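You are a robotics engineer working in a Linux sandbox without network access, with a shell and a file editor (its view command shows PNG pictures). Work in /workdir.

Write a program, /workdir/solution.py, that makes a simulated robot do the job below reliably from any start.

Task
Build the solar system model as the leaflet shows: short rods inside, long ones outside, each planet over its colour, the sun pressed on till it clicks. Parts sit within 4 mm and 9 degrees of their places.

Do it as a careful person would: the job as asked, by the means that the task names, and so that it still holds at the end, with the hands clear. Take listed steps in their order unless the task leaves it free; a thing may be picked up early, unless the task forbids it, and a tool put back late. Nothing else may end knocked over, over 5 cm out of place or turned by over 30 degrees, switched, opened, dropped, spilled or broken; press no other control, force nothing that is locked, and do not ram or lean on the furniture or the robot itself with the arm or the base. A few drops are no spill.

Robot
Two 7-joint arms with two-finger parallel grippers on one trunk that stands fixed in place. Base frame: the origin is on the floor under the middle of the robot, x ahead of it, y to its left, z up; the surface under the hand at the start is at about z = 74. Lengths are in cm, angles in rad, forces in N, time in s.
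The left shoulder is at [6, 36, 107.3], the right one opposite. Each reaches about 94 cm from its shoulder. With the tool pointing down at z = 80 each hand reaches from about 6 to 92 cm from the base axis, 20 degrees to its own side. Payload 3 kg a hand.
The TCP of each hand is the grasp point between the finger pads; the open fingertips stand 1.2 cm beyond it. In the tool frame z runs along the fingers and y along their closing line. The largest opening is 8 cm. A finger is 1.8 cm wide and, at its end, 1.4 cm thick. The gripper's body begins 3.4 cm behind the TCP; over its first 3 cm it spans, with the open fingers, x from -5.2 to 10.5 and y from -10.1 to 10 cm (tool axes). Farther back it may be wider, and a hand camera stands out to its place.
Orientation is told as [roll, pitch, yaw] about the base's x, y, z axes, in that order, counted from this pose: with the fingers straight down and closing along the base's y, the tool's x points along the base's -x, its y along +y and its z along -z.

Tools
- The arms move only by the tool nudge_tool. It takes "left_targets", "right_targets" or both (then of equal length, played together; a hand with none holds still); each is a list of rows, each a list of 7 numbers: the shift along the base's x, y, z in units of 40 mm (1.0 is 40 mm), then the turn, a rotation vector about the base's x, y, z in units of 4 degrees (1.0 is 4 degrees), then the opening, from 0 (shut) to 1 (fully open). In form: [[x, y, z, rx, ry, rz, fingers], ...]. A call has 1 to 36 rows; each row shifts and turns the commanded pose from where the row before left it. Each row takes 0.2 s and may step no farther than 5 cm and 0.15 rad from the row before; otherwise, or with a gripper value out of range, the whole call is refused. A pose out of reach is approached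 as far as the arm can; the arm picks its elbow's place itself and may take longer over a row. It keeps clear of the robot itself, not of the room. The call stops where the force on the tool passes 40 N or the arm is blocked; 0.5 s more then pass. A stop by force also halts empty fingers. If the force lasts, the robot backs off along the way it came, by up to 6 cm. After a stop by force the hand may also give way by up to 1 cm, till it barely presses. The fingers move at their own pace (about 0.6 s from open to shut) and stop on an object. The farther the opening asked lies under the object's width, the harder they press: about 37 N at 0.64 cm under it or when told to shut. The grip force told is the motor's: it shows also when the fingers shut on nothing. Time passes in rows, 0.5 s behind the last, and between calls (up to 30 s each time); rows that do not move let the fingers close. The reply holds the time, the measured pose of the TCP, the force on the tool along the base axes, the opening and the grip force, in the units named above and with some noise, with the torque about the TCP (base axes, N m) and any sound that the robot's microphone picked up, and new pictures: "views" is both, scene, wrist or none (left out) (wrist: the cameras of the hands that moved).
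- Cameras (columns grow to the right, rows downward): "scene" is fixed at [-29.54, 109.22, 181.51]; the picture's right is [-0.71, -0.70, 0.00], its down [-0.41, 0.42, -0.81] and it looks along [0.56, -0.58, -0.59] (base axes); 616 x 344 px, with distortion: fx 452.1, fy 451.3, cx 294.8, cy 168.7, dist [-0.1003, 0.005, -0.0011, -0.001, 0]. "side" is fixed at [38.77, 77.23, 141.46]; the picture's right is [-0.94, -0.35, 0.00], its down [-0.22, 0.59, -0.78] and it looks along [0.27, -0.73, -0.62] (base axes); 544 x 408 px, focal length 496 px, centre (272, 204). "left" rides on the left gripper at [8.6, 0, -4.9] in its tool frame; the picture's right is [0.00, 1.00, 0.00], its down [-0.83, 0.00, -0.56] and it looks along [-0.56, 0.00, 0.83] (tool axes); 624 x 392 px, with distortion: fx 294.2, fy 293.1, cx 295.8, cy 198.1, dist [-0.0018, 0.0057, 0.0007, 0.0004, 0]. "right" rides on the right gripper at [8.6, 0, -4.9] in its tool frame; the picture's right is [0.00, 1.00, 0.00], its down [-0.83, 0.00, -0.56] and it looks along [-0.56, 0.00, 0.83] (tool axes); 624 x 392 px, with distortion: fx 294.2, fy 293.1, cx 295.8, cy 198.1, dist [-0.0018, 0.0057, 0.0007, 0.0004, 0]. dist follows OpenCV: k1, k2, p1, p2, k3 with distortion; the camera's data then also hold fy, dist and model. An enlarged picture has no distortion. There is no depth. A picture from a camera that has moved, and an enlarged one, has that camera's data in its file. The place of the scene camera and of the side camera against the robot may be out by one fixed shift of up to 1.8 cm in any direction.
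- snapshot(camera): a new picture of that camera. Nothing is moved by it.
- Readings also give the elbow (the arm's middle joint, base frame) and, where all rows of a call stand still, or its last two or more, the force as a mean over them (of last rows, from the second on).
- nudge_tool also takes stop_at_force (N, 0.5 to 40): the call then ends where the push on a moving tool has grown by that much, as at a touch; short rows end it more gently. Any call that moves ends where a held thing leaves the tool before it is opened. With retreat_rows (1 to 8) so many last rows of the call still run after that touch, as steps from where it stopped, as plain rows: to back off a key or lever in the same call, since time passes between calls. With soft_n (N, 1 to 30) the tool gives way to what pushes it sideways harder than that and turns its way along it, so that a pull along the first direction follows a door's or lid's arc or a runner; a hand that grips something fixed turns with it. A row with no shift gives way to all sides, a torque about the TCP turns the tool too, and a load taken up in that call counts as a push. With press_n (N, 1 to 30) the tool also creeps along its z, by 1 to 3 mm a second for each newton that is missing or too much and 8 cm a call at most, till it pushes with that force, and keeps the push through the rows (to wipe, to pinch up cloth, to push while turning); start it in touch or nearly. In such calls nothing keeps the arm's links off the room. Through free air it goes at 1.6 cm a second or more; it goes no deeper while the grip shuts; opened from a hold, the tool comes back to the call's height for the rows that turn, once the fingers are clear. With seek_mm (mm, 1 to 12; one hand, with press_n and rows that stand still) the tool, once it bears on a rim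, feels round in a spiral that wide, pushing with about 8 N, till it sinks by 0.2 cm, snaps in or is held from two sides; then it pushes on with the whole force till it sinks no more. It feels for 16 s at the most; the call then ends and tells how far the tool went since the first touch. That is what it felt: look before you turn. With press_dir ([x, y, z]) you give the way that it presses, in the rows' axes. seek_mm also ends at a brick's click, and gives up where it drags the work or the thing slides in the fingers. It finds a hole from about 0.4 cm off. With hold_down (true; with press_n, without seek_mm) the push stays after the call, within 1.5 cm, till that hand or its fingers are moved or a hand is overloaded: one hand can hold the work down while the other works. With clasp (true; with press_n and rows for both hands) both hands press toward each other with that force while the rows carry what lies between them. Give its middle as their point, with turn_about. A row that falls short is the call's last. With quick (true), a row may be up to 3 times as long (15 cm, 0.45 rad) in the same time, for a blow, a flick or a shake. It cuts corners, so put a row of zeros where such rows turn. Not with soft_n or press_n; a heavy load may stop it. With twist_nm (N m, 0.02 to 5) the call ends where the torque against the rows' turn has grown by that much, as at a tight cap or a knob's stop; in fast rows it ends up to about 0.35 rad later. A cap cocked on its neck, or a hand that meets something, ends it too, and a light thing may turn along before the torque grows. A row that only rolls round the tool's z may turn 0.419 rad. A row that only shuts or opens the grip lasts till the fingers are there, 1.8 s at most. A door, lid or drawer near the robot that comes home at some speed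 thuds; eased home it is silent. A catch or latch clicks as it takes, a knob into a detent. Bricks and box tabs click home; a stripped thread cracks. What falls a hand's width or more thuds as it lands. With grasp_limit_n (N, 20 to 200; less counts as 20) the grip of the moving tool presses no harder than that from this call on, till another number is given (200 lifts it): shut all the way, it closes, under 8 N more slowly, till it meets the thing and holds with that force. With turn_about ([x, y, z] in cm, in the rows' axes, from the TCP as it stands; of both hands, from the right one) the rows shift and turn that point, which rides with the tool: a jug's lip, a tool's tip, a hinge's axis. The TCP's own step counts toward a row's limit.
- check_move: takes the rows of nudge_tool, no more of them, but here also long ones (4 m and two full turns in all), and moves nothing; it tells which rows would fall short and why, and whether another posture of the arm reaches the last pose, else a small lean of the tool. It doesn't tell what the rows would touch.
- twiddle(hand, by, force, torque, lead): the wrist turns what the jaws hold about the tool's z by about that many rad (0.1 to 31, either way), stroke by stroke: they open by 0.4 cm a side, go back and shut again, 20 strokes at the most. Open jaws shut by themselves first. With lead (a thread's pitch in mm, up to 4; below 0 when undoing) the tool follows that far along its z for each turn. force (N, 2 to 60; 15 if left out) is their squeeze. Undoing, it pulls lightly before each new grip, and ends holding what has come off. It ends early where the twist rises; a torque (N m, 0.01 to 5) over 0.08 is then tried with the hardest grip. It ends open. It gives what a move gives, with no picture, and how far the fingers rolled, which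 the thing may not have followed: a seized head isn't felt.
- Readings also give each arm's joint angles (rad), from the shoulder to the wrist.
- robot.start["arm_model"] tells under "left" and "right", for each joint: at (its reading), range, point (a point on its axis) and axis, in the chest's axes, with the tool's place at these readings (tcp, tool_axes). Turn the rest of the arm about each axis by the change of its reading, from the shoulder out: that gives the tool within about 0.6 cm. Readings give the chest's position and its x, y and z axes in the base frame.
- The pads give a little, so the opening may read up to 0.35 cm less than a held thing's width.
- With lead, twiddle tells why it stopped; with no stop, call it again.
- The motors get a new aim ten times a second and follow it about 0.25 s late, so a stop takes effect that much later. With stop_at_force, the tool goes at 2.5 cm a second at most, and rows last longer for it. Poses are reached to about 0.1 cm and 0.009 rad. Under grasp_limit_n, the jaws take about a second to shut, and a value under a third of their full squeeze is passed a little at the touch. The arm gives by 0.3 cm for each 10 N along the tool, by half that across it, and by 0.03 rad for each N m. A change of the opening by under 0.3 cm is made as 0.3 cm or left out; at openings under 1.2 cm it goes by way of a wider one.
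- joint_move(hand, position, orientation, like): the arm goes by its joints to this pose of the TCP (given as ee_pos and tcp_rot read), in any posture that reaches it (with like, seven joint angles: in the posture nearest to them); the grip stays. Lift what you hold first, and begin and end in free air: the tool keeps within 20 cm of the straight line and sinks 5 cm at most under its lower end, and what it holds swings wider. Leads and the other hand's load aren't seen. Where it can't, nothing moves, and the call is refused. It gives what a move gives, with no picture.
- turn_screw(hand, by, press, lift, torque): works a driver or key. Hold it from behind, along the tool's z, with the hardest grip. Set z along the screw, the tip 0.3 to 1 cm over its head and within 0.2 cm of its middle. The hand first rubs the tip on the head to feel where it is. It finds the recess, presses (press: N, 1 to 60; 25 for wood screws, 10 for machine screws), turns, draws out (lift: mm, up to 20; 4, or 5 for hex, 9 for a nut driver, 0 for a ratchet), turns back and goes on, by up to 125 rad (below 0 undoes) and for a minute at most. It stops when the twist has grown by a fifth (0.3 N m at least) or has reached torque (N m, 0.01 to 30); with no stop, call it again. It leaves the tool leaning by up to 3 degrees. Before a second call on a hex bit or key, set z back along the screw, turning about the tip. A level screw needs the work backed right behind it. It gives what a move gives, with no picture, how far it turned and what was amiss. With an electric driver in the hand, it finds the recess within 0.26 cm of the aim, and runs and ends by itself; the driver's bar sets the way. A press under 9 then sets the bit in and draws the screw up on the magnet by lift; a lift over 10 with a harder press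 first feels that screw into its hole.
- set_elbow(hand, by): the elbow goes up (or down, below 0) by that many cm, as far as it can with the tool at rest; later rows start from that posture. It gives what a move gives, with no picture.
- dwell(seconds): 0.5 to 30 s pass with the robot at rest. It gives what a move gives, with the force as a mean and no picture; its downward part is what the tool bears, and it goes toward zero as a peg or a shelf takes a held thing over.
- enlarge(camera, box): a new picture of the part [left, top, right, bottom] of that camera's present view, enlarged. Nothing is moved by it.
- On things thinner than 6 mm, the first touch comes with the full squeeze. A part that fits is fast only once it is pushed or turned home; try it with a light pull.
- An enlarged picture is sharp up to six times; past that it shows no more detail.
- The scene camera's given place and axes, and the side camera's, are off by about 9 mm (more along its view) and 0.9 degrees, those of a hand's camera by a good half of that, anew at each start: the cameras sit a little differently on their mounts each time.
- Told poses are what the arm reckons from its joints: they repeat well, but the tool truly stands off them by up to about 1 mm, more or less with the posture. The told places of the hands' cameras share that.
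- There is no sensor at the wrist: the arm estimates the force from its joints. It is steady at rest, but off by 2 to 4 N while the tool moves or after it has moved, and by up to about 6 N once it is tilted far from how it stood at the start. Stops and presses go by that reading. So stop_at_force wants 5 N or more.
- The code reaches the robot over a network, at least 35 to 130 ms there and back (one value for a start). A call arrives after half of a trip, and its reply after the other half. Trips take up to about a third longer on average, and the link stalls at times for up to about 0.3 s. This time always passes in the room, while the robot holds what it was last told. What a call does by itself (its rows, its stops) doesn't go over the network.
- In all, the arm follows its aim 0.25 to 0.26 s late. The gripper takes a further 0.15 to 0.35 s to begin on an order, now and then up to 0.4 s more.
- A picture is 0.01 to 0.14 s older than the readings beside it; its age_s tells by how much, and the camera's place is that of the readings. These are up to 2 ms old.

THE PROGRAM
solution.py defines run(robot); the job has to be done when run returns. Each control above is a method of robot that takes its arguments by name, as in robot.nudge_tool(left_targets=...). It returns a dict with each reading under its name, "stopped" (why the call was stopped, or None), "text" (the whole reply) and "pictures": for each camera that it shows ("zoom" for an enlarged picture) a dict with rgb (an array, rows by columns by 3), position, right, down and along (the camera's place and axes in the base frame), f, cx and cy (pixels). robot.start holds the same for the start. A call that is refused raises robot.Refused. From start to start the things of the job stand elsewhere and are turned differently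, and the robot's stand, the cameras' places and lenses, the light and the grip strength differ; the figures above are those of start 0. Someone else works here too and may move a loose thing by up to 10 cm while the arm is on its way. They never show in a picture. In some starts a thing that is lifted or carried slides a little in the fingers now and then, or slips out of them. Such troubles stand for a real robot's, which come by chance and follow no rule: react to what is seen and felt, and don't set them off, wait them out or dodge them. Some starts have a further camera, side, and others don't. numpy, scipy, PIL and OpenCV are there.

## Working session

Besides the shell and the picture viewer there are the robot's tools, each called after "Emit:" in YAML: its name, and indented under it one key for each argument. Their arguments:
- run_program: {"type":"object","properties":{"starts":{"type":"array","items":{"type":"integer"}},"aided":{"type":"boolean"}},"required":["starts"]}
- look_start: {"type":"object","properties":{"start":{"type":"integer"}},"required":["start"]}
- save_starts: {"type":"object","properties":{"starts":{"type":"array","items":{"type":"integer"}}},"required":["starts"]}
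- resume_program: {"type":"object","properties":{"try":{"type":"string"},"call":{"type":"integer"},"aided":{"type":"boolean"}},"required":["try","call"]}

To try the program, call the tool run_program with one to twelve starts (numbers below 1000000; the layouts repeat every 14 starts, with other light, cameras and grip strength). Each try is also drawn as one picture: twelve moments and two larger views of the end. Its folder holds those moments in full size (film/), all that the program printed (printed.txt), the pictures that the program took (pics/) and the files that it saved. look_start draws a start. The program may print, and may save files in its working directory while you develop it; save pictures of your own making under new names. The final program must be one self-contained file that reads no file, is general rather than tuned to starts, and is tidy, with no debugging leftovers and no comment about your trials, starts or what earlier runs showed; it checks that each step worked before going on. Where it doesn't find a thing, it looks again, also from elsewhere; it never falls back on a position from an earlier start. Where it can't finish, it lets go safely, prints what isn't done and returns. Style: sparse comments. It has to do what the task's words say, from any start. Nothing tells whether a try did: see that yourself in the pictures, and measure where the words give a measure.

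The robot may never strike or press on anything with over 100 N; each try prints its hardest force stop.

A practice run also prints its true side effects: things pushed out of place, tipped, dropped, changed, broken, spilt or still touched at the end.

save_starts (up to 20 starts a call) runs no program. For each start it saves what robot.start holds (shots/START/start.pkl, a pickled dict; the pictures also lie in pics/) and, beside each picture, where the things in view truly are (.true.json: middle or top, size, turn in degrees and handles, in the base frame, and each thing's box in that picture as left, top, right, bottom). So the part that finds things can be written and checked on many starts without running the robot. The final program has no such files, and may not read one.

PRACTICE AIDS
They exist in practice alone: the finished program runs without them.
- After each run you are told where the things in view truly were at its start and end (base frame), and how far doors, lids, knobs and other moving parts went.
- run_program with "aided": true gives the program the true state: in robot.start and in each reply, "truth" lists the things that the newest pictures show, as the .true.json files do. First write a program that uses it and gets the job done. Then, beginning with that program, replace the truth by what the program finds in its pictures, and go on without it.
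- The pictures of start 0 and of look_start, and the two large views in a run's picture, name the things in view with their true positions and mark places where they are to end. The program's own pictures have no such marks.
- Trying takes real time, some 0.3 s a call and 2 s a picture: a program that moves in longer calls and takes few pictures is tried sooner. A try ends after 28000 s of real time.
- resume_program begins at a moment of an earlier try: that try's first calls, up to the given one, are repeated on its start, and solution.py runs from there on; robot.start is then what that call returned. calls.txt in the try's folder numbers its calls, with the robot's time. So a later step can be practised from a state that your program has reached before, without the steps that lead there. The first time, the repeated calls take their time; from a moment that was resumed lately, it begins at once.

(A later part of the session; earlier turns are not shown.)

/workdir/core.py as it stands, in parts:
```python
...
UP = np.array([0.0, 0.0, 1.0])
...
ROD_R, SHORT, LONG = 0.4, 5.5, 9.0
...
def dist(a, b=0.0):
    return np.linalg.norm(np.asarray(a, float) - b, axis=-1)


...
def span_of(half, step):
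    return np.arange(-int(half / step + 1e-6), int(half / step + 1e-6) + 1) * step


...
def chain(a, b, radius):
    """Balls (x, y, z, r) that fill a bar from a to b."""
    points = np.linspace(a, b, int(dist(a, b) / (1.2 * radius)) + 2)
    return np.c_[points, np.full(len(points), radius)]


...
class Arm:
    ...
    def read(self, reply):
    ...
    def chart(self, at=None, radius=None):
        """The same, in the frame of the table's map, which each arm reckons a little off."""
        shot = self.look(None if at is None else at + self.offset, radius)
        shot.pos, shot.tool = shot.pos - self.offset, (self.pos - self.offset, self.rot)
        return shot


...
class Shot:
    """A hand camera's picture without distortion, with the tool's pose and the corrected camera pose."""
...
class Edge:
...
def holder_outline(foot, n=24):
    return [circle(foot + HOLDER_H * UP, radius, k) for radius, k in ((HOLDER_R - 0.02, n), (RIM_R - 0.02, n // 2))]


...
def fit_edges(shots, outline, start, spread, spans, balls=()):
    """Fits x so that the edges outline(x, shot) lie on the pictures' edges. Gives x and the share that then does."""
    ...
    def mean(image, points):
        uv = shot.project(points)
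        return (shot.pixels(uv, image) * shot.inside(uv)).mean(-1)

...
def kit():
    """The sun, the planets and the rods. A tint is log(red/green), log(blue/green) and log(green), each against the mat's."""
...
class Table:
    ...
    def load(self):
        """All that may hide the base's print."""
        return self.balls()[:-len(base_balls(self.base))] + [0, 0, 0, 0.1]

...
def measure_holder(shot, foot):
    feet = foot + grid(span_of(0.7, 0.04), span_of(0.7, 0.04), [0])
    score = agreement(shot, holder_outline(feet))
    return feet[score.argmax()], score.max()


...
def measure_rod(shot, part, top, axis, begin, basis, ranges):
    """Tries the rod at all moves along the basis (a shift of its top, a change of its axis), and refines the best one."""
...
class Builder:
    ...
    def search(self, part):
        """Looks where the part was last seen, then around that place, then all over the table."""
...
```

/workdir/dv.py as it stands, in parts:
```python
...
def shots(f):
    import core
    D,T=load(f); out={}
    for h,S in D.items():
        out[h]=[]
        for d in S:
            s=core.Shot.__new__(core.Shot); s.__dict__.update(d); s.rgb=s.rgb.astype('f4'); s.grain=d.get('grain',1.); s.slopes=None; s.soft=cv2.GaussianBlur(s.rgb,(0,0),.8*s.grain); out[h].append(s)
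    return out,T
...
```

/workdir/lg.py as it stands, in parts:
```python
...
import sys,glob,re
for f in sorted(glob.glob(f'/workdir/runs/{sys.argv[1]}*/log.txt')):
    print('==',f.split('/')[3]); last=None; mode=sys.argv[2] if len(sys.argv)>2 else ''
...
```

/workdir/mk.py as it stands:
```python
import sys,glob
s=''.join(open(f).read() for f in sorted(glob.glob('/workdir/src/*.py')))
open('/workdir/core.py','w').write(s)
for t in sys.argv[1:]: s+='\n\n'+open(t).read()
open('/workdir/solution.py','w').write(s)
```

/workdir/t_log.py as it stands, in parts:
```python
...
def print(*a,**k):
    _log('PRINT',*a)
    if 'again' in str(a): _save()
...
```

```bash
cd /workdir; cat dv.py | head -60; cat src/h_close.py
```

```text
import numpy as np, pickle, cv2
from scipy.spatial.transform import Rotation as Rot
from scipy.optimize import least_squares
from scipy.ndimage import map_coordinates, gaussian_filter
np.set_printoptions(precision=3,suppress=True,linewidth=150)
R0=np.diag([-1.,1,-1])
def rpy2R(r): return Rot.from_euler('xyz',r).as_matrix()@R0
def load(f): return pickle.load(open(f,'rb'))
def camRt(p):
    R=np.array([p['right'],p['down'],p['along']]).T; u,_,vt=np.linalg.svd(R); return u@vt,np.array(p['position'],float)
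def proj(p,X,d=None):
    R,t=camRt(p)
    if d is not None: t=t+R@d[:3]; R=R@Rot.from_rotvec(d[3:]).as_matrix()
    c=(np.asarray(X,float)-t)@R; x=c[...,0]/c[...,2]; y=c[...,1]/c[...,2]
    if 'dist' in p:
        k1,k2,p1,p2,k3=p['dist']; r=x*x+y*y; s=1+k1*r+k2*r*r+k3*r**3
        x,y=x*s+2*p1*x*y+p2*(r+2*x*x),y*s+p1*(r+2*y*y)+2*p2*x*y
    return np.stack([p['cx']+p['f']*x,p['cy']+p.get('fy',p['f'])*y],-1)
def samp(im,uv): 
    return cv2.remap(im,uv[...,0].astype('f4'),uv[...,1].astype('f4'),cv2.INTER_LINEAR)
def shots(f):
    import core
    D,T=load(f); out={}
    for h,S in D.items():
        out[h]=[]
        for d in S:
            s=core.Shot.__new__(core.Shot); s.__dict__.update(d); s.rgb=s.rgb.astype('f4'); s.grain=d.get('grain',1.); s.slopes=None; s.soft=cv2.GaussianBlur(s.rgb,(0,0),.8*s.grain); out[h].append(s)
    return out,T
def mont(ims,cols,f='/tmp/m.png'):
    h=max(i.shape[0] for i in ims);w=max(i.shape[1] for i in ims); W=np.zeros((h*((len(ims)+cols-1)//cols),w*cols,3),'u1')
    for k,i in enumerate(ims): W[h*(k//cols):h*(k//cols)+i.shape[0],w*(k%cols):w*(k%cols)+i.shape[1]]=np.clip(i if i.ndim==3 else i[...,None],0,255)
    cv2.imwrite(f,W[...,::-1])
class FakeRobot:
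    def __init__(s,start): s.start=start
def start_shots(n):
    import core,json
    d=load(f'/workdir/shots/{n}/start.pkl'); out={}
    for h in('left','right'):
        a=core.Arm(FakeRobot(d),h); a.lens=d['pictures'][h]; p,r=core.told_pose(a.lens); a.mount=(a.rot.T@(p-a.pos),a.rot.T@r)
        out[h]=(a,core.Shot(a,a.lens))
    T={}
    for c in d['pictures']:
        for t in json.load(open(f'/workdir/shots/{n}/pics/000_{c}.true.json'))['things']: T[(t['name'],tuple(t['centre']))]=t
    return out,list(T.values())
def draw(s,curves,box=None,k=3,col=(255,0,255)):
    r,c=s.rgb.shape[:2]; x0,y0,x1,y1=box or (0,0,c,r)
    im=cv2.resize(np.clip(s.rgb[y0:y1,x0:x1],0,255).astype('u1'),None,fx=k,fy=k,interpolation=cv2.INTER_CUBIC)
    for X in curves:
        for u in (s.project(np.reshape(X,(-1,3)))-[x0,y0]+.5)*k-.5:
            if 0<=u[0]<im.shape[1]-1 and 0<=u[1]<im.shape[0]-1: im[int(u[1]+.5),int(u[0]+.5)]=col
    return im
def logshots(run):
    import core,glob
    out=[]
    for side,d in load(glob.glob(f'/workdir/runs/{run}*/shots.pkl')[0]):
        s=core.Shot.__new__(core.Shot); s.__dict__.update(d); s.side=side; s.rgb=cv2.imdecode(s.rgb,1).astype('f4'); s.soft=cv2.GaussianBlur(s.rgb,(0,0),.8*s.grain); out.append(s)
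    return out
def show(run,ns,cols=3,k=.7):
    S=[s for s in logshots(run) if s.n in ns]
    ims=[cv2.resize(s.rgb,None,fx=k*624/s.rgb.shape[1],fy=k*624/s.rgb.shape[1],interpolation=cv2.INTER_AREA) for s in S]


# ---------------------------------------------------------------- measuring one thing from near by

def measure_ball(shot, part, guess, reach, slack, normal=UP):
    """Seeks the ball within reach of the guess: in the plane with that normal or, if that fits clearly better,
    up to slack nearer or farther. Gives its middle and a score."""
    way = unit(guess - shot.pos)
    normal = np.copysign(1, normal @ way) * normal + 0.15 * way
    level = [a - way * (a @ normal) / (way @ normal) for a in across(way)]

    def seek(frame):
        centre = guess
        for half, step, depth in ((reach, 0.09, span_of(slack, 0.3)), (0.09, 0.03, span_of(0.3, 0.1))):
            centres = centre + grid(*[span_of(half, step), span_of(half, step), depth][:len(frame)]) @ frame
            score = agreement(shot, [ball_outline(shot, centres, part.radius, 32)])
            centre = centres[(score - 0.08 * np.minimum(np.abs((centres - guess) @ way), 1)).argmax()]
        x, share = fit_edges([shot], lambda x, s: [ball_outline(s, centre + x @ frame, part.radius)],
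                             np.zeros(len(frame)), 0.15, (2.5, 1.5))
        return share - 0.15 * len(frame), centre + x @ frame, score.max()

    _, centre, score = max((seek(np.array(frame)) for frame in [level] + [level + [way]] * bool(slack)), key=lambda found: found[0])
    return centre, score * min(2 * np.sqrt(tint_match(shot, part, centre[None])[0]), 1)


def hole_of(shot, part, centre):
    """The way from the ball's middle to its hole, if that shows: a dark disc in a pale rim."""
    ways = globe(int(1500 * part.radius ** 2))
    ways = ways[(ways * unit(shot.pos - centre - part.drop * ways)).sum(-1) > 0.4]
    mouth, out = (centre + part.drop * ways)[:, None], around(ways, 12)
    grey = np.log(np.maximum(shot.soft.sum(-1), 0) + 30)
    bore = shot.colours(mouth - 0.1 * ways[:, None] + 0.25 * out, grey)
    rim = mouth + (0.72 if part.name == "the sun" else 0.6) * out
    pale = dist(tint_of(shot.colours(rim).mean(1))[:, :2] - shot.mat[:2], (-0.1, 0.15))
    score = np.percentile(shot.colours(rim, grey), 20, axis=1) - np.percentile(bore, 80, axis=1) - np.maximum(pale - 0.15, 0)
    return ways[score.argmax()], score.max()


def bands_of(shot, part, centre):
    """The axis of a banded ball (either way round), if its bands show clearly."""
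    ways = globe(12000)
    points = centre + part.radius * ways
    keep = ((ways * unit(shot.pos - points)).sum(-1) > 0.55) & shot.inside(shot.project(points), 6) & ~hidden(shot, points)
    ways, points = ways[keep], points[keep]
    logs = np.log(np.maximum(shot.soft, 0) + 20)
    size = shot.fx * part.radius / dist(centre, shot.pos)
    detail = (cv2.GaussianBlur(logs, (0, 0), size / 80) - cv2.GaussianBlur(logs, (0, 0), size / 25)).sum(-1)
    along = sum((shot.colours(points + 0.02 * a, detail) - shot.colours(points - 0.02 * a, detail))[:, None] * np.cross(ways, a)
                for a in across(ways))
    weight = np.minimum(dist(along) / np.percentile(dist(along), 75), 1) ** 2
    along, trust = unit(along), weight
    for _ in range(6):
        axis = np.linalg.eigh((along * trust[:, None]).T @ along)[1][:, 0]
        trust = weight / (1 + (along @ axis / 0.15) ** 2)
    return axis, trust.sum() / weight.sum()


def axis_of(shot, part, centre, believed):
    """The ball's axis as far as the picture tells it, else None."""
    hole, contrast = hole_of(shot, part, centre)
    axis = -hole if contrast > 0.35 else None
    if part.name in BANDED:
        pole, share = bands_of(shot, part, centre)
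        if share > 0.5:
            facing = pole @ unit(shot.pos - centre)
            hint = axis if axis is not None else facing * pole if abs(facing) > 0.7 else believed
            axis = pole if pole @ hint > 0 else -pole
    return axis


def markings(shot, part, centre):
    """The picture of a ball without its shading, and where that holds."""
    rows, cols = shot.rgb.shape[:2]
    rays = shot.ray(grid(np.arange(rows), np.arange(cols))[:, ::-1].astype(float))
    face = (dist(np.cross(rays, centre - shot.pos)) < 0.9 * part.radius).reshape(rows, cols, 1).astype(np.float32)
    size = shot.fx * part.radius / dist(centre, shot.pos)
    logs = np.log(np.maximum(shot.soft, 0) + 20) * face
    fine, coarse = (cv2.GaussianBlur(logs, (0, 0), size * k) / (cv2.GaussianBlur(face, (0, 0), size * k)[..., None] + 1e-4)
                    for k in (0.025, 0.08))
    return np.tanh((fine - coarse) / 0.05) * face


def skin_of(shot, part, centre):
    """Directions from the ball's middle, and its markings there."""
    ways = globe(2000)
    points = centre + part.radius * ways
    ways = ways[((ways * unit(shot.pos - points)).sum(-1) > 0.55) & ~hidden(shot, points)]
    return ways, shot.colours(centre + part.radius * ways, markings(shot, part, centre))


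def roll_of(shot, part, centre, ways, marks):
    """The turn that lays a remembered skin on the ball as it shows now, and how well it then fits."""
    image, best = markings(shot, part, centre), np.eye(3)
    for half, step in ((0.55, 0.061), (0.06, 0.015)):
        vectors = grid(*[span_of(half, step)] * 3)
        vectors = vectors[dist(vectors) < 1.1 * half]
        turns = turn(vectors) @ best
        turned = ways @ turns.transpose(0, 2, 1)
        points = centre + part.radius * turned
        seen = (((turned * unit(shot.pos - points)).sum(-1) > 0.48) & shot.inside(shot.project(points)))[..., None]
        now = shot.colours(points, image) * seen
        score = (now * marks).sum((1, 2)) / np.sqrt(((now ** 2).sum((1, 2)) + 5) * ((seen * marks ** 2).sum((1, 2)) + 5))
        best = turns[(score - 0.1 * dist(vectors)).argmax()]
    return best, score.max()


def rod_score(shot, feet, axes, begin, length):
    """Seen end-on, a rod's sides and foot lie behind its top and count for nothing."""
    sides, top, *foot = (agreement(shot, [edge]) for edge in rod_outline(shot, feet, axes, begin, length))
    tops = feet + length * axes
    apart = np.radians(angle(tops - shot.pos, feet + begin * axes - shot.pos)) * dist(tops, shot.pos) / ROD_R
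    shown = np.clip(apart - 0.5, 0, 1)
    return (top + shown * (sides + sum(foot)) + (1 - shown) * 0.35 * (1 + len(foot))) / (2 + len(foot))


def measure_rod(shot, part, top, axis, begin, basis, ranges):
    """Tries the rod at all moves along the basis (a shift of its top, a change of its axis), and refines the best one."""
    length, moves = 2 * part.drop, grid(*ranges) @ basis
    tops, axes = top + moves[:, :3], unit(axis + moves[:, 3:])
    score = rod_score(shot, tops - length * axes, axes, begin, length)
    k = (score - 0.08 * np.minimum(dist(moves[:, :3]) + length * dist(moves[:, 3:]), 1)).argmax()

    def pose(x):
        move = moves[k] + x @ basis
        new = unit(axis + move[3:])
        return top + move[:3] - length * new, new

    x, _ = fit_edges([shot], lambda x, s: rod_outline(s, *pose(x), begin, length, 16), np.zeros(len(basis)),
                     [4 * (r[1] - r[0]) for r in ranges], (2.5, 1.5))
    foot, axis = pose(x)
    return foot + part.drop * axis, axis, score[k]


def moves_in_plane(axis, side):
    """A rod's shift along its axis, its shift to the side and its turn to that side."""
    return np.array([[*axis, 0, 0, 0], [*side, 0, 0, 0], [0, 0, 0, *side]])
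```

```bash
cd /workdir; python3 dv.py 036_start71 93 1 1 && cp /tmp/m.png /tmp/a.png; python3 dv.py 036_start73 90 1 1 && cp /tmp/m.png /tmp/b.png; python3 -c "
from PIL import Image
a=Image.open('/tmp/a.png');b=Image.open('/tmp/b.png');print(a.size,b.size)
m=Image.new('RGB',(a.width+b.width,max(a.height,b.height)));m.paste(a,(0,0));m.paste(b,(a.width,0));m.save('/tmp/m.png')"
```

```text
(624, 388) (624, 388)
```

View /tmp/m.png

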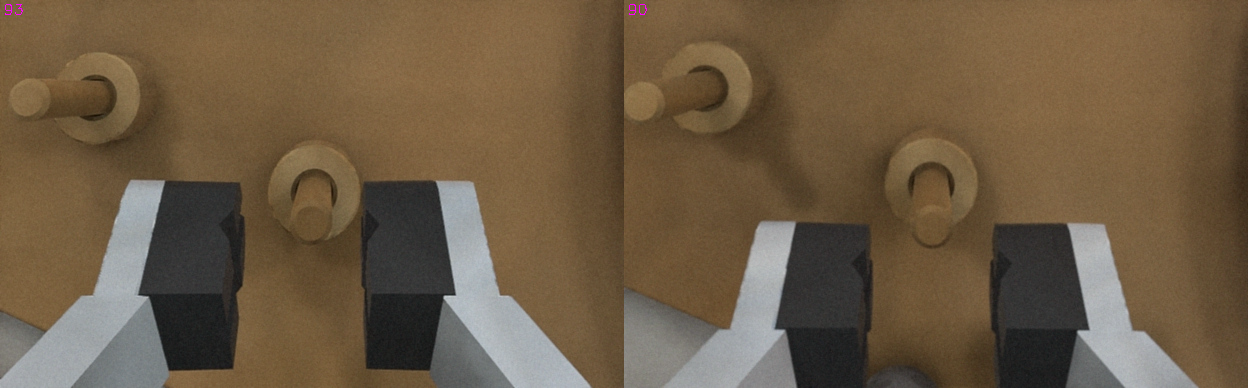

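```bash
cd /workdir; cat src/d_fit.py; grep -n "def holder_score" -A45 src/g_find.py
```

```text
# ---------------------------------------------------------------- fitting shapes to edges

def any_edge(profile):
    return dist(profile[:, 2:], profile[:, :-2]) / (0.012 * profile[:, 1:-1].sum(-1) + 2.0)


def dark_edge(profile):
    grey = np.log(np.maximum(profile.sum(-1), 0) + 30)
    return 13 * np.maximum(grey[:, 2:] - grey[:, :-2], 0)


def line_on_navy(profile):
    grey = profile.sum(-1)
    side = np.pad(grey, ((0, 0), (5, 5)), mode="edge")
    navy = np.median(profile[..., 2] - 1.02 * profile[..., 0], axis=1) > 0
    return (np.maximum(grey - np.maximum(side[:, :-10], side[:, 10:]), 0) * navy[:, None])[:, 1:-1] / 5


@dataclass
class Edge:
    """Points on an outline, the outline's direction there and the way out of the shape."""
    points: np.ndarray
    along: np.ndarray
    outward: np.ndarray
    response: object = any_edge
    in_front: bool = False


# The outlines take one pose or an array of them.

def circle(centre, radius, n, axis=UP):
    out = around(axis + 0 * centre, n)
    return Edge(centre[..., None, :] + radius * out, np.cross(axis[..., None, :], out), out)


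def ball_outline(shot, centre, radius, n=48):
    way = centre - shot.pos
    near = np.minimum((radius / dist(way)) ** 2, 0.9)[..., None]
    return circle(centre - near * way, radius * np.sqrt(1 - near[..., None]), n, unit(way))


def rod_outline(shot, foot, axis, begin, length, n=12):
    """The sides of a rod from begin cm over its foot on, its top, and its foot's end if that lies bare."""
    foot, axis = (v[..., None, :] for v in np.broadcast_arrays(foot, axis))
    way = foot - shot.pos
    way = way - axis * (way * axis).sum(-1, keepdims=True)
    near = np.minimum((ROD_R / np.maximum(dist(way), 1e-6)) ** 2, 1)[..., None]
    side = unit(np.cross(axis, way))
    out = np.repeat([1, -1], n)[:, None] * side
    t = np.tile(np.linspace(begin + 0.15, length - 0.15, n), 2)[:, None]
    edges = [Edge(foot + t * axis - near * way + ROD_R * np.sqrt(1 - near) * out, axis + 0 * out, out)]
    for t, sign in ((length - 0.07, 1), (0.07, -1))[:1 if begin else 2]:
        end = foot + t * axis
        facing = sign * ((shot.pos - end) * axis).sum(-1, keepdims=True) > 0
        a = np.linspace(0.15, np.pi - 0.15, n)[:, None]
        a = np.where(facing, 2 * a, -a)
        out = np.cos(a) * side + np.sin(a) * unit(way)
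        edges.append(Edge(end + ROD_R * out, np.cross(axis, out), out))
    return edges


def holder_outline(foot, n=24):
    return [circle(foot + HOLDER_H * UP, radius, k) for radius, k in ((HOLDER_R - 0.02, n), (RIM_R - 0.02, n // 2))]


def hidden(shot, points, balls=()):
    """Whether the camera's own fingers or one of the balls (x, y, z, r) lie before the points."""
    eye = shot.to_tool(shot.pos)
    way = shot.to_tool(points) - eye
    way = np.where(np.abs(way) < 1e-6, 1e-6, way)
    covered = np.zeros(points.shape[:-1], bool)
    middles, halves, _ = gripper_boxes(shot.width)
    for middle, half in zip(middles[6:], halves[6:] + 0.08):
        a, b = (middle - half - eye) / way, (middle + half - eye) / way
        near, far = np.minimum(a, b).max(-1), np.maximum(a, b).min(-1)
        covered |= (near < far) & (near < 1) & (far > 0)
    if len(balls):
        reach = balls[:, :3] - shot.pos
        along = unit(points - shot.pos) @ reach.T
        covered |= ((dist(reach) ** 2 - along ** 2 < balls[:, 3] ** 2) & (along > 0)
                    & (along < dist(points, shot.pos)[..., None])).any(-1)
    return covered


def agreement(shot, edges):
    """How well the picture's edges run along the outline, from -1 to 1."""
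    if shot.slopes is None:
        logs = cv2.GaussianBlur(np.log(np.maximum(shot.soft, 0) + 20), (0, 0), 0.5 * shot.grain) * shot.grain
        gx, gy = (cv2.Sobel(logs, -1, *order, scale=1 / 8) for order in ((1, 0), (0, 1)))
        xx, yy, xy = (gx * gx).sum(-1), (gy * gy).sum(-1), (gx * gy).sum(-1)
        shot.slopes = np.stack([yy - xx, -2 * xy], -1) / (xx + yy + 0.018 ** 2)[..., None]
    points, along = (np.concatenate([getattr(e, name) for e in edges], -2) for name in ("points", "along"))
    uv = shot.project(points)
    tx, ty = np.moveaxis(unit(shot.project(points + 0.02 * along) - uv), -1, 0)
    slopes, seen = shot.pixels(uv, shot.slopes), shot.inside(uv)
    value = slopes[..., 0] * (tx * tx - ty * ty) + 2 * slopes[..., 1] * tx * ty
    return (value * seen).sum(-1) / np.maximum(seen.sum(-1), 0.7 * seen.shape[-1])


def trace(shot, edge, span, balls):
    """Seeks the picture's edge across the outline. Gives places, normals, weights and what is in view."""
    uv = shot.project(edge.points)
    tangent = unit(shot.project(edge.points + 0.01 * edge.along) - uv)
    normal = tangent[:, ::-1] * [1, -1]
    normal *= np.sign(((shot.project(edge.points + 0.01 * edge.outward) - uv) * normal).sum(-1, keepdims=True))
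    steps = np.arange(-span - 3, span + 3.01, 0.5)
    line = uv[:, None] + shot.grain * steps[:, None] * normal[:, None]
    strength = edge.response(sum(shot.pixels(line + k * shot.grain * tangent[:, None]) for k in (-1, 0, 1)) / 3)
    steps = steps[1:-1]
    k = (strength * np.exp(-0.7 * (steps / span) ** 2) * (np.abs(steps) <= span)).argmax(1).clip(1, len(steps) - 2)
    a, b, c = (strength[np.arange(len(k)), k + j] for j in (-1, 0, 1))
    seen = shot.inside(uv, 3) & (edge.in_front or ~hidden(shot, edge.points, balls))
    peak = (b >= a) & (b >= c) & seen
    offset = steps[k] + 0.25 * (a - c) / np.minimum(a - 2 * b + c, -1e-6) * peak
    return uv + shot.grain * offset[:, None] * normal, normal / shot.grain, peak * np.clip(b - 0.5, 0, 1), seen


def fit_edges(shots, outline, start, spread, spans, balls=()):
    """Fits x so that the edges outline(x, shot) lie on the pictures' edges. Gives x and the share that then does."""
    x, start, share = np.array(start, float), np.array(start, float), 0.0
    for span in spans:
        marks = [[np.concatenate(part) for part in zip(*(trace(shot, e, span, balls) for e in outline(x, shot)))]
                 for shot in shots]
        weight, seen = (np.concatenate([mark[i] for mark in marks]) for i in (2, 3))

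        def misses(y):
            points = [np.concatenate([e.points for e in outline(y, shot)]) for shot in shots]
            return np.concatenate([((shot.project(p) - mark[0]) * mark[1]).sum(-1)
                                   for shot, p, mark in zip(shots, points, marks)])

        def cost(y):
            miss = misses(y) / max(0.25 * span, 0.5)
            return np.r_[np.sign(miss) * np.sqrt(weight * np.log1p(miss ** 2)), (y - start) / spread]

        x = least_squares(cost, x, x_scale=spread, max_nfev=10, ftol=1e-4).x
        share = (weight * (np.abs(misses(x)) < max(0.8, 0.4 * span))).sum() / max(seen.sum(), 16)
    return x, share


# ---------------------------------------------------------------- the camera's mount, from the finger pads

def pad_outline(shot):
    front, top, heel, back = 0.88, 1.05, -0.45, shot.width / 2 + 0.88
    inner, t = shot.width / 2 + 0.15, np.linspace(0.08, 0.92, 12)[:, None]
    points, along, outward = [], [], []
    for mirror in np.array([[1, 1, 1], [1, -1, 1]]):
        for a, b, out in np.array([((front, back, heel), (front, back, top), (0, 1, 0)),
                                   ((front, back - 0.06, heel), (-front, back - 0.06, heel), (0, 1, 0)),
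                                   ((front, inner, top), (front, back, top), (0, 0, 1)),
                                   ((-front, inner, heel + 0.05), (-front, back - 0.1, heel + 0.05), (-1, 0, 0))]) * mirror:
            points.append(a + t * (b - a))
            along.append(0 * t + unit(b - a))
            outward.append(0 * t + out)
    points, along, outward = (np.concatenate(part) @ shot.tool[1].T for part in (points, along, outward))
    return Edge(shot.tool[0] + points, along, outward, dark_edge, True)


def mount_from_pads(shot):
    pads = pad_outline(shot.correct(np.zeros(6)))
    shifts = grid(*[np.arange(-1.5, 1.51, 0.1)] * 3)
    grey = np.log(np.maximum(shot.soft.sum(-1), 0) + 30)
    moved, out = pads.points[::2] - (shifts @ shot.tool[1].T)[:, None], 0.1 * pads.outward[::2]
    contrast = shot.colours(moved + out, grey) - shot.colours(moved - out, grey)
    start = np.r_[shifts[contrast.clip(-0.3, 0.9).mean(1).argmax()], 0, 0, 0]
    return fit_edges([shot], lambda x, s: [pad_outline(s.correct(x))], start, [0.5] * 3 + [0.006] * 3, (4, 2.5, 1.5))[0]
37:def holder_score(shot, feet):
38-    return agreement(shot, holder_outline(feet, 14)) * woody(shot, feet[:, None] + HOLDER_H * UP + 0.8 * ring(6))
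39-
40-
41-def peg_score(table, shot, feet):
42-    """A peg's top is lighter than the mat all round it."""
43-    grey, top = np.log(np.maximum(shot.soft.sum(-1), 0) + 30), feet + PEG_H * UP
44-    clear, rim = uncovered(shot, table.balls()[len(table.pegs):] + [0, 0, 0, 0.1]), top[:, None] + 0.6 * ring(12)
45-    glint = shot.colours(top[:, None] + 0.15 * ring(3), grey).mean(1, keepdims=True) - shot.colours(rim, grey)
46-    glint = np.percentile(np.where(shot.colours(rim, clear) > 0.5, glint, 0.15), 20, axis=1)
47-    return np.clip(glint / 0.12, 0, 1) * shot.colours(top, clear) * woody(shot, top[:, None])
48-
49-
50-def find_pegs(table, shots, allowed, count):
51-    on_mat = np.isclose(table.ground(table.cells), table.level + MAT_H)
52-    for score, foot in peaks(table, shots, 0, lambda s, c: peg_score(table, s, c), allowed & on_mat, count):
53-        if score > 0.45:
54-            table.add_peg(foot)
55-
56-
57-def peaks(table, shots, height, score, allowed, count=1, apart=2.0):
58-    """The best places on the table for score(shot, points), as a mean over the pictures that show them."""
59-    points = np.c_[table.cells, table.ground(table.cells) + height]
60-    total, weight = np.zeros(len(points)), np.full(len(points), 0.12)
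61-    for shot in shots:
62-        steep = -unit(points - shot.pos)[:, 2]
63-        index = np.flatnonzero(allowed & (steep > 0.7) & shot.inside(shot.project(points), 10))
64-        index = index[~hidden(shot, points[index])]
65-        if len(index):
66-            value = np.zeros(len(points), np.float32)
67-            value[index] = score(shot, points[index])
68-            total[index] += steep[index] ** 3 * cv2.dilate(value.reshape(table.shape), np.ones((3, 3))).ravel()[index]
69-            weight[index] += steep[index] ** 3
70-    total = cv2.GaussianBlur((total / weight).reshape(table.shape), (0, 0), 0.7).ravel()
71-    found = []
72-    for _ in range(count):
73-        best = total.argmax()
74-        found.append((total[best], points[best]))
75-        total = total * (dist(table.cells, table.cells[best]) > apart)
76-    return found
77-
78-
79-def measure_holder(shot, foot):
80-    feet = foot + grid(span_of(0.7, 0.04), span_of(0.7, 0.04), [0])
81-    score = agreement(shot, holder_outline(feet))
82-    return feet[score.argmax()], score.max()
```

```bash
cd /workdir; python3 mk.py t_log.py; cat > /tmp/h.py <<'E'
import dv,core,re,glob,sys
from core import *
np.set_printoptions(precision=2,suppress=True)
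R=[]
for run in sorted(glob.glob('runs/03[56]_start*')):
    L=open(run+'/log.txt').read().split('\n'); want={}
    for i,l in enumerate(L):
        m=re.search(r'PLAN (a \w+ rod) \[(.*?)\] tilt 0 (\w+) socket .* (-?\d+/-?\d+) (-?\d+/-?\d+) early',l)
        if m and 'measure_rod' in L[i+1]:
            p=np.array(eval('['+m[2]+']'))
            if abs(p[2]-(77.3 if 'short' in m[1] else 79.1))<.2: want[int(re.search(r'#(\d+)',L[i+1])[1])]=(m[1],p,m[4])
    D=dv.load(run+'/shots.pkl')
    for side,d in D:
        if d['n'] in want:
            s=core.Shot.__new__(core.Shot); s.__dict__.update(d); s.rgb=cv2.imdecode(s.rgb,1).astype('f4'); s.soft=cv2.GaussianBlur(s.rgb,(0,0),.8*s.grain)
            name,p,att=want[d['n']]; part=next(q for q in kit() if q.name==name)
            # logged before chart(): undo the arm offset by the survey's
            off=eval(eval(re.search(r"SURVEY \[.*?\] (\[.*\]) \d+ ",'\n'.join(L))[1])[side=='right']); s.pos=s.pos-off; s.tool=(s.tool[0]-off,s.tool[1])
            foot=p-part.drop*UP
            a,_,sa=measure_rod(s,part,p+part.drop*UP,UP,2.6,np.eye(6)[:2],[span_of(.7,.04)]*2)
            h,sh=measure_holder(s,foot)
            h2,share=fit_edges([s],lambda x,s:holder_outline(np.r_[x,foot[2]],40),h[:2],.15,(2.5,1.5),chain(h+2.3*UP,h+2*part.drop*UP,ROD_R))
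            R.append((run[5:],d['n'],name,att,*(a-p)[:2],sa,*(h-foot)[:2],sh,*(h2-foot[:2]),share))
            r=R[-1]
            if dist(np.array(r[4:6]),h2-foot[:2])>.13 or sh<.4 or dist(h-foot)>.25: print(*r[:4],np.array(r[4:]))
A=np.array([r[4:] for r in R]); print(len(A),'rod',A[:,:3].mean(0),A[:,:3].std(0),'holder',A[:,3:6].mean(0),A[:,3:6].std(0),'fit',A[:,6:].mean(0),A[:,6:].std(0),'diff',(A[:,:2]-A[:,6:8]).std(0))
E
cp /tmp/h.py h_tmp.py; time python3 h_tmp.py; rm h_tmp.py
```

```text
035_start52 93 a short rod 112/-10 [-0.2   0.1   0.91 -0.2   0.24  0.58 -0.24  0.24  0.44]
035_start52 135 a short rod -180/25 [-0.25  0.11  0.67 -0.28  0.12  0.58 -0.31  0.1   0.5 ]
035_start53 87 a short rod 112/-10 [-0.15  0.07  0.9  -0.16  0.16  0.54 -0.2   0.19  0.69]
035_start53 134 a short rod -180/25 [-0.03  0.09  0.53 -0.28  0.16  0.55 -0.25  0.1   0.59]
035_start54 86 a short rod 98/30 [-0.17  0.14  0.57 -0.2   0.2   0.7  -0.2   0.21  0.69]
035_start54 130 a short rod 112/25 [-0.02  0.03  0.76  0.68  0.    0.13  0.69 -0.    0.08]
035_start54 155 a short rod -180/30 [-0.68  0.11  0.46 -0.2   0.08  0.67 -0.22  0.08  0.74]
035_start54 159 a short rod -7/25 [ 0.62 -0.04  0.65  0.64 -0.04  0.7   0.68 -0.05  0.86]
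035_start56 100 a short rod 38/45 [0.18 0.31 0.53 0.04 0.12 0.78 0.02 0.06 0.42]
035_start56 394 a long rod -7/20 [-0.35 -0.03  0.61 -0.04 -0.08  0.5  -0.02 -0.05  0.78]
035_start59 135 a short rod -180/30 [-0.03  0.07  0.57 -0.24  0.04  0.63 -0.24  0.08  0.55]
035_start60 226 a short rod 90/25 [-0.13  0.17  0.62 -0.12  0.28  0.65 -0.13  0.24  0.68]
035_start60 251 a short rod -180/25 [-0.18  0.09  0.62 -0.24  0.08  0.49 -0.25  0.09  0.62]
035_start60 450 a long rod -98/25 [-0.25  0.    0.73 -0.24 -0.08  0.5  -0.25 -0.06  0.63]
035_start62 452 a long rod -90/20 [-0.14 -0.09  0.58 -0.2  -0.16  0.53 -0.15 -0.14  0.64]
036_start63 287 a short rod -15/20 [ 0.08 -0.05  0.79 -0.28 -0.64  0.22 -0.3  -0.63  0.05]
036_start64 138 a short rod -180/30 [-0.16  0.04  0.67 -0.24  0.08  0.59 -0.22  0.04  0.7 ]
036_start64 302 a short rod -112/30 [-0.05  0.01  0.84 -0.68  0.48  0.17 -0.65  0.45  0.04]
036_start65 502 a long rod 112/25 [-0.04  0.02  0.69  0.04  0.2   0.19  0.02  0.19  0.06]
036_start66 95 a short rod 112/-10 [-0.05  0.    0.88 -0.12  0.16  0.6  -0.12  0.16  0.63]
036_start66 136 a short rod -180/25 [-0.09  0.13  0.58 -0.24  0.16  0.47 -0.21  0.12  0.56]
036_start67 88 a short rod 112/-10 [-0.05  0.02  0.89 -0.12  0.2   0.62 -0.11  0.2   0.6 ]
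036_start71 221 a short rod -180/25 [ 0.    0.01  0.56 -0.2   0.    0.58 -0.21  0.    0.72]
036_start72 88 a short rod 112/30 [-0.19  0.1   0.59 -0.2   0.16  0.67 -0.21  0.14  0.6 ]
036_start72 136 a short rod -180/30 [-0.26 -0.06  0.6  -0.28 -0.04  0.53 -0.3  -0.06  0.61]
036_start73 90 a short rod 23/35 [0.44 0.27 0.55 0.04 0.12 0.73 0.01 0.13 0.75]
036_start74 89 a short rod 112/-10 [-0.21  0.04  0.93 -0.24  0.2   0.56 -0.25  0.2   0.4 ]
036_start74 112 a short rod 90/25 [-0.23  0.1   0.64 -0.2   0.16  0.73 -0.22  0.15  0.76]
036_start74 132 a short rod -180/25 [ 0.02 -0.09  0.55 -0.32 -0.08  0.59 -0.34 -0.08  0.62]
036_start74 547 a short rod 7/20 [0.08 0.05 0.61 0.68 0.08 0.19 0.66 0.09 0.02]
036_start74 659 a long rod -98/25 [-0.19  0.06  0.48 -0.24 -0.16  0.62 -0.23 -0.17  0.76]
190 rod [-0.09  0.01  0.64] [0.1  0.07 0.09] holder [-0.06  0.01  0.61] [0.14 0.12 0.09] fit [-0.08  0.    0.65] [0.13 0.11 0.13] diff [0.11 0.08]
real	0m10.691s
user	0m9.622s
sys	0m0.961s
```

```bash
cd /workdir; python3 - <<'E'
s=open('/tmp/h.py').read()
s=s.replace("            R.append(","            b,_,sb=measure_rod(s,part,h+2*part.drop*UP,UP,2.6,np.eye(6)[:2],[span_of(.12,.04)]*2); h2=b[:2]; share=sb\n            R.append(")
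s=s.replace("or sh<.4 or dist(h-foot)>.25","or sb<.48 or dist(b[:2],h[:2])>.15")
open('h_tmp.py','w').write(s)
E
python3 h_tmp.py; rm h_tmp.py
```

```text
035_start53 134 a short rod -180/25 [-0.03  0.09  0.53 -0.28  0.16  0.55 -0.2   0.1   0.54]
035_start54 130 a short rod 112/25 [-0.02  0.03  0.76  0.68  0.    0.13  0.77  0.04  0.18]
035_start54 155 a short rod -180/30 [-0.68  0.11  0.46 -0.2   0.08  0.67 -0.17  0.09  0.42]
035_start56 100 a short rod 38/45 [0.18 0.31 0.53 0.04 0.12 0.78 0.18 0.3  0.49]
035_start56 394 a long rod -7/20 [-0.35 -0.03  0.61 -0.04 -0.08  0.5  -0.1  -0.05  0.59]
035_start59 135 a short rod -180/30 [-0.03  0.07  0.57 -0.24  0.04  0.63 -0.18  0.08  0.5 ]
036_start63 287 a short rod -15/20 [ 0.08 -0.05  0.79 -0.28 -0.64  0.22 -0.14 -0.72  0.31]
036_start64 302 a short rod -112/30 [-0.05  0.01  0.84 -0.68  0.48  0.17 -0.78  0.35  0.28]
036_start64 572 a long rod -45/30 [-0.11 -0.11  0.61  0.04 -0.16  0.62 -0.11 -0.11  0.56]
036_start65 502 a long rod 112/25 [-0.04  0.02  0.69  0.04  0.2   0.19 -0.04  0.03  0.56]
036_start66 95 a short rod 112/-10 [-0.05  0.    0.88 -0.12  0.16  0.6  -0.05  0.    0.88]
036_start67 88 a short rod 112/-10 [-0.05  0.02  0.89 -0.12  0.2   0.62 -0.04  0.03  0.88]
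036_start70 504 a short rod 23/45 [-0.03  0.06  0.54  0.04  0.08  0.78  0.09  0.16  0.54]
036_start71 221 a short rod -180/25 [ 0.    0.01  0.56 -0.2   0.    0.58 -0.15  0.    0.57]
036_start73 90 a short rod 23/35 [ 0.44  0.27  0.55  0.04  0.12  0.73 -0.03  0.12  0.48]
036_start74 89 a short rod 112/-10 [-0.21  0.04  0.93 -0.24  0.2   0.56 -0.2   0.06  0.89]
036_start74 132 a short rod -180/25 [ 0.02 -0.09  0.55 -0.32 -0.08  0.59 -0.28 -0.07  0.52]
036_start74 547 a short rod 7/20 [0.08 0.05 0.61 0.68 0.08 0.19 0.8  0.06 0.22]
036_start74 659 a long rod -98/25 [-0.19  0.06  0.48 -0.24 -0.16  0.62 -0.2  -0.1   0.46]
190 rod [-0.09  0.01  0.64] [0.1  0.07 0.09] holder [-0.06  0.01  0.61] [0.14 0.12 0.09] fit [-0.09  0.    0.63] [0.13 0.09 0.1 ] diff [0.11 0.06]
```

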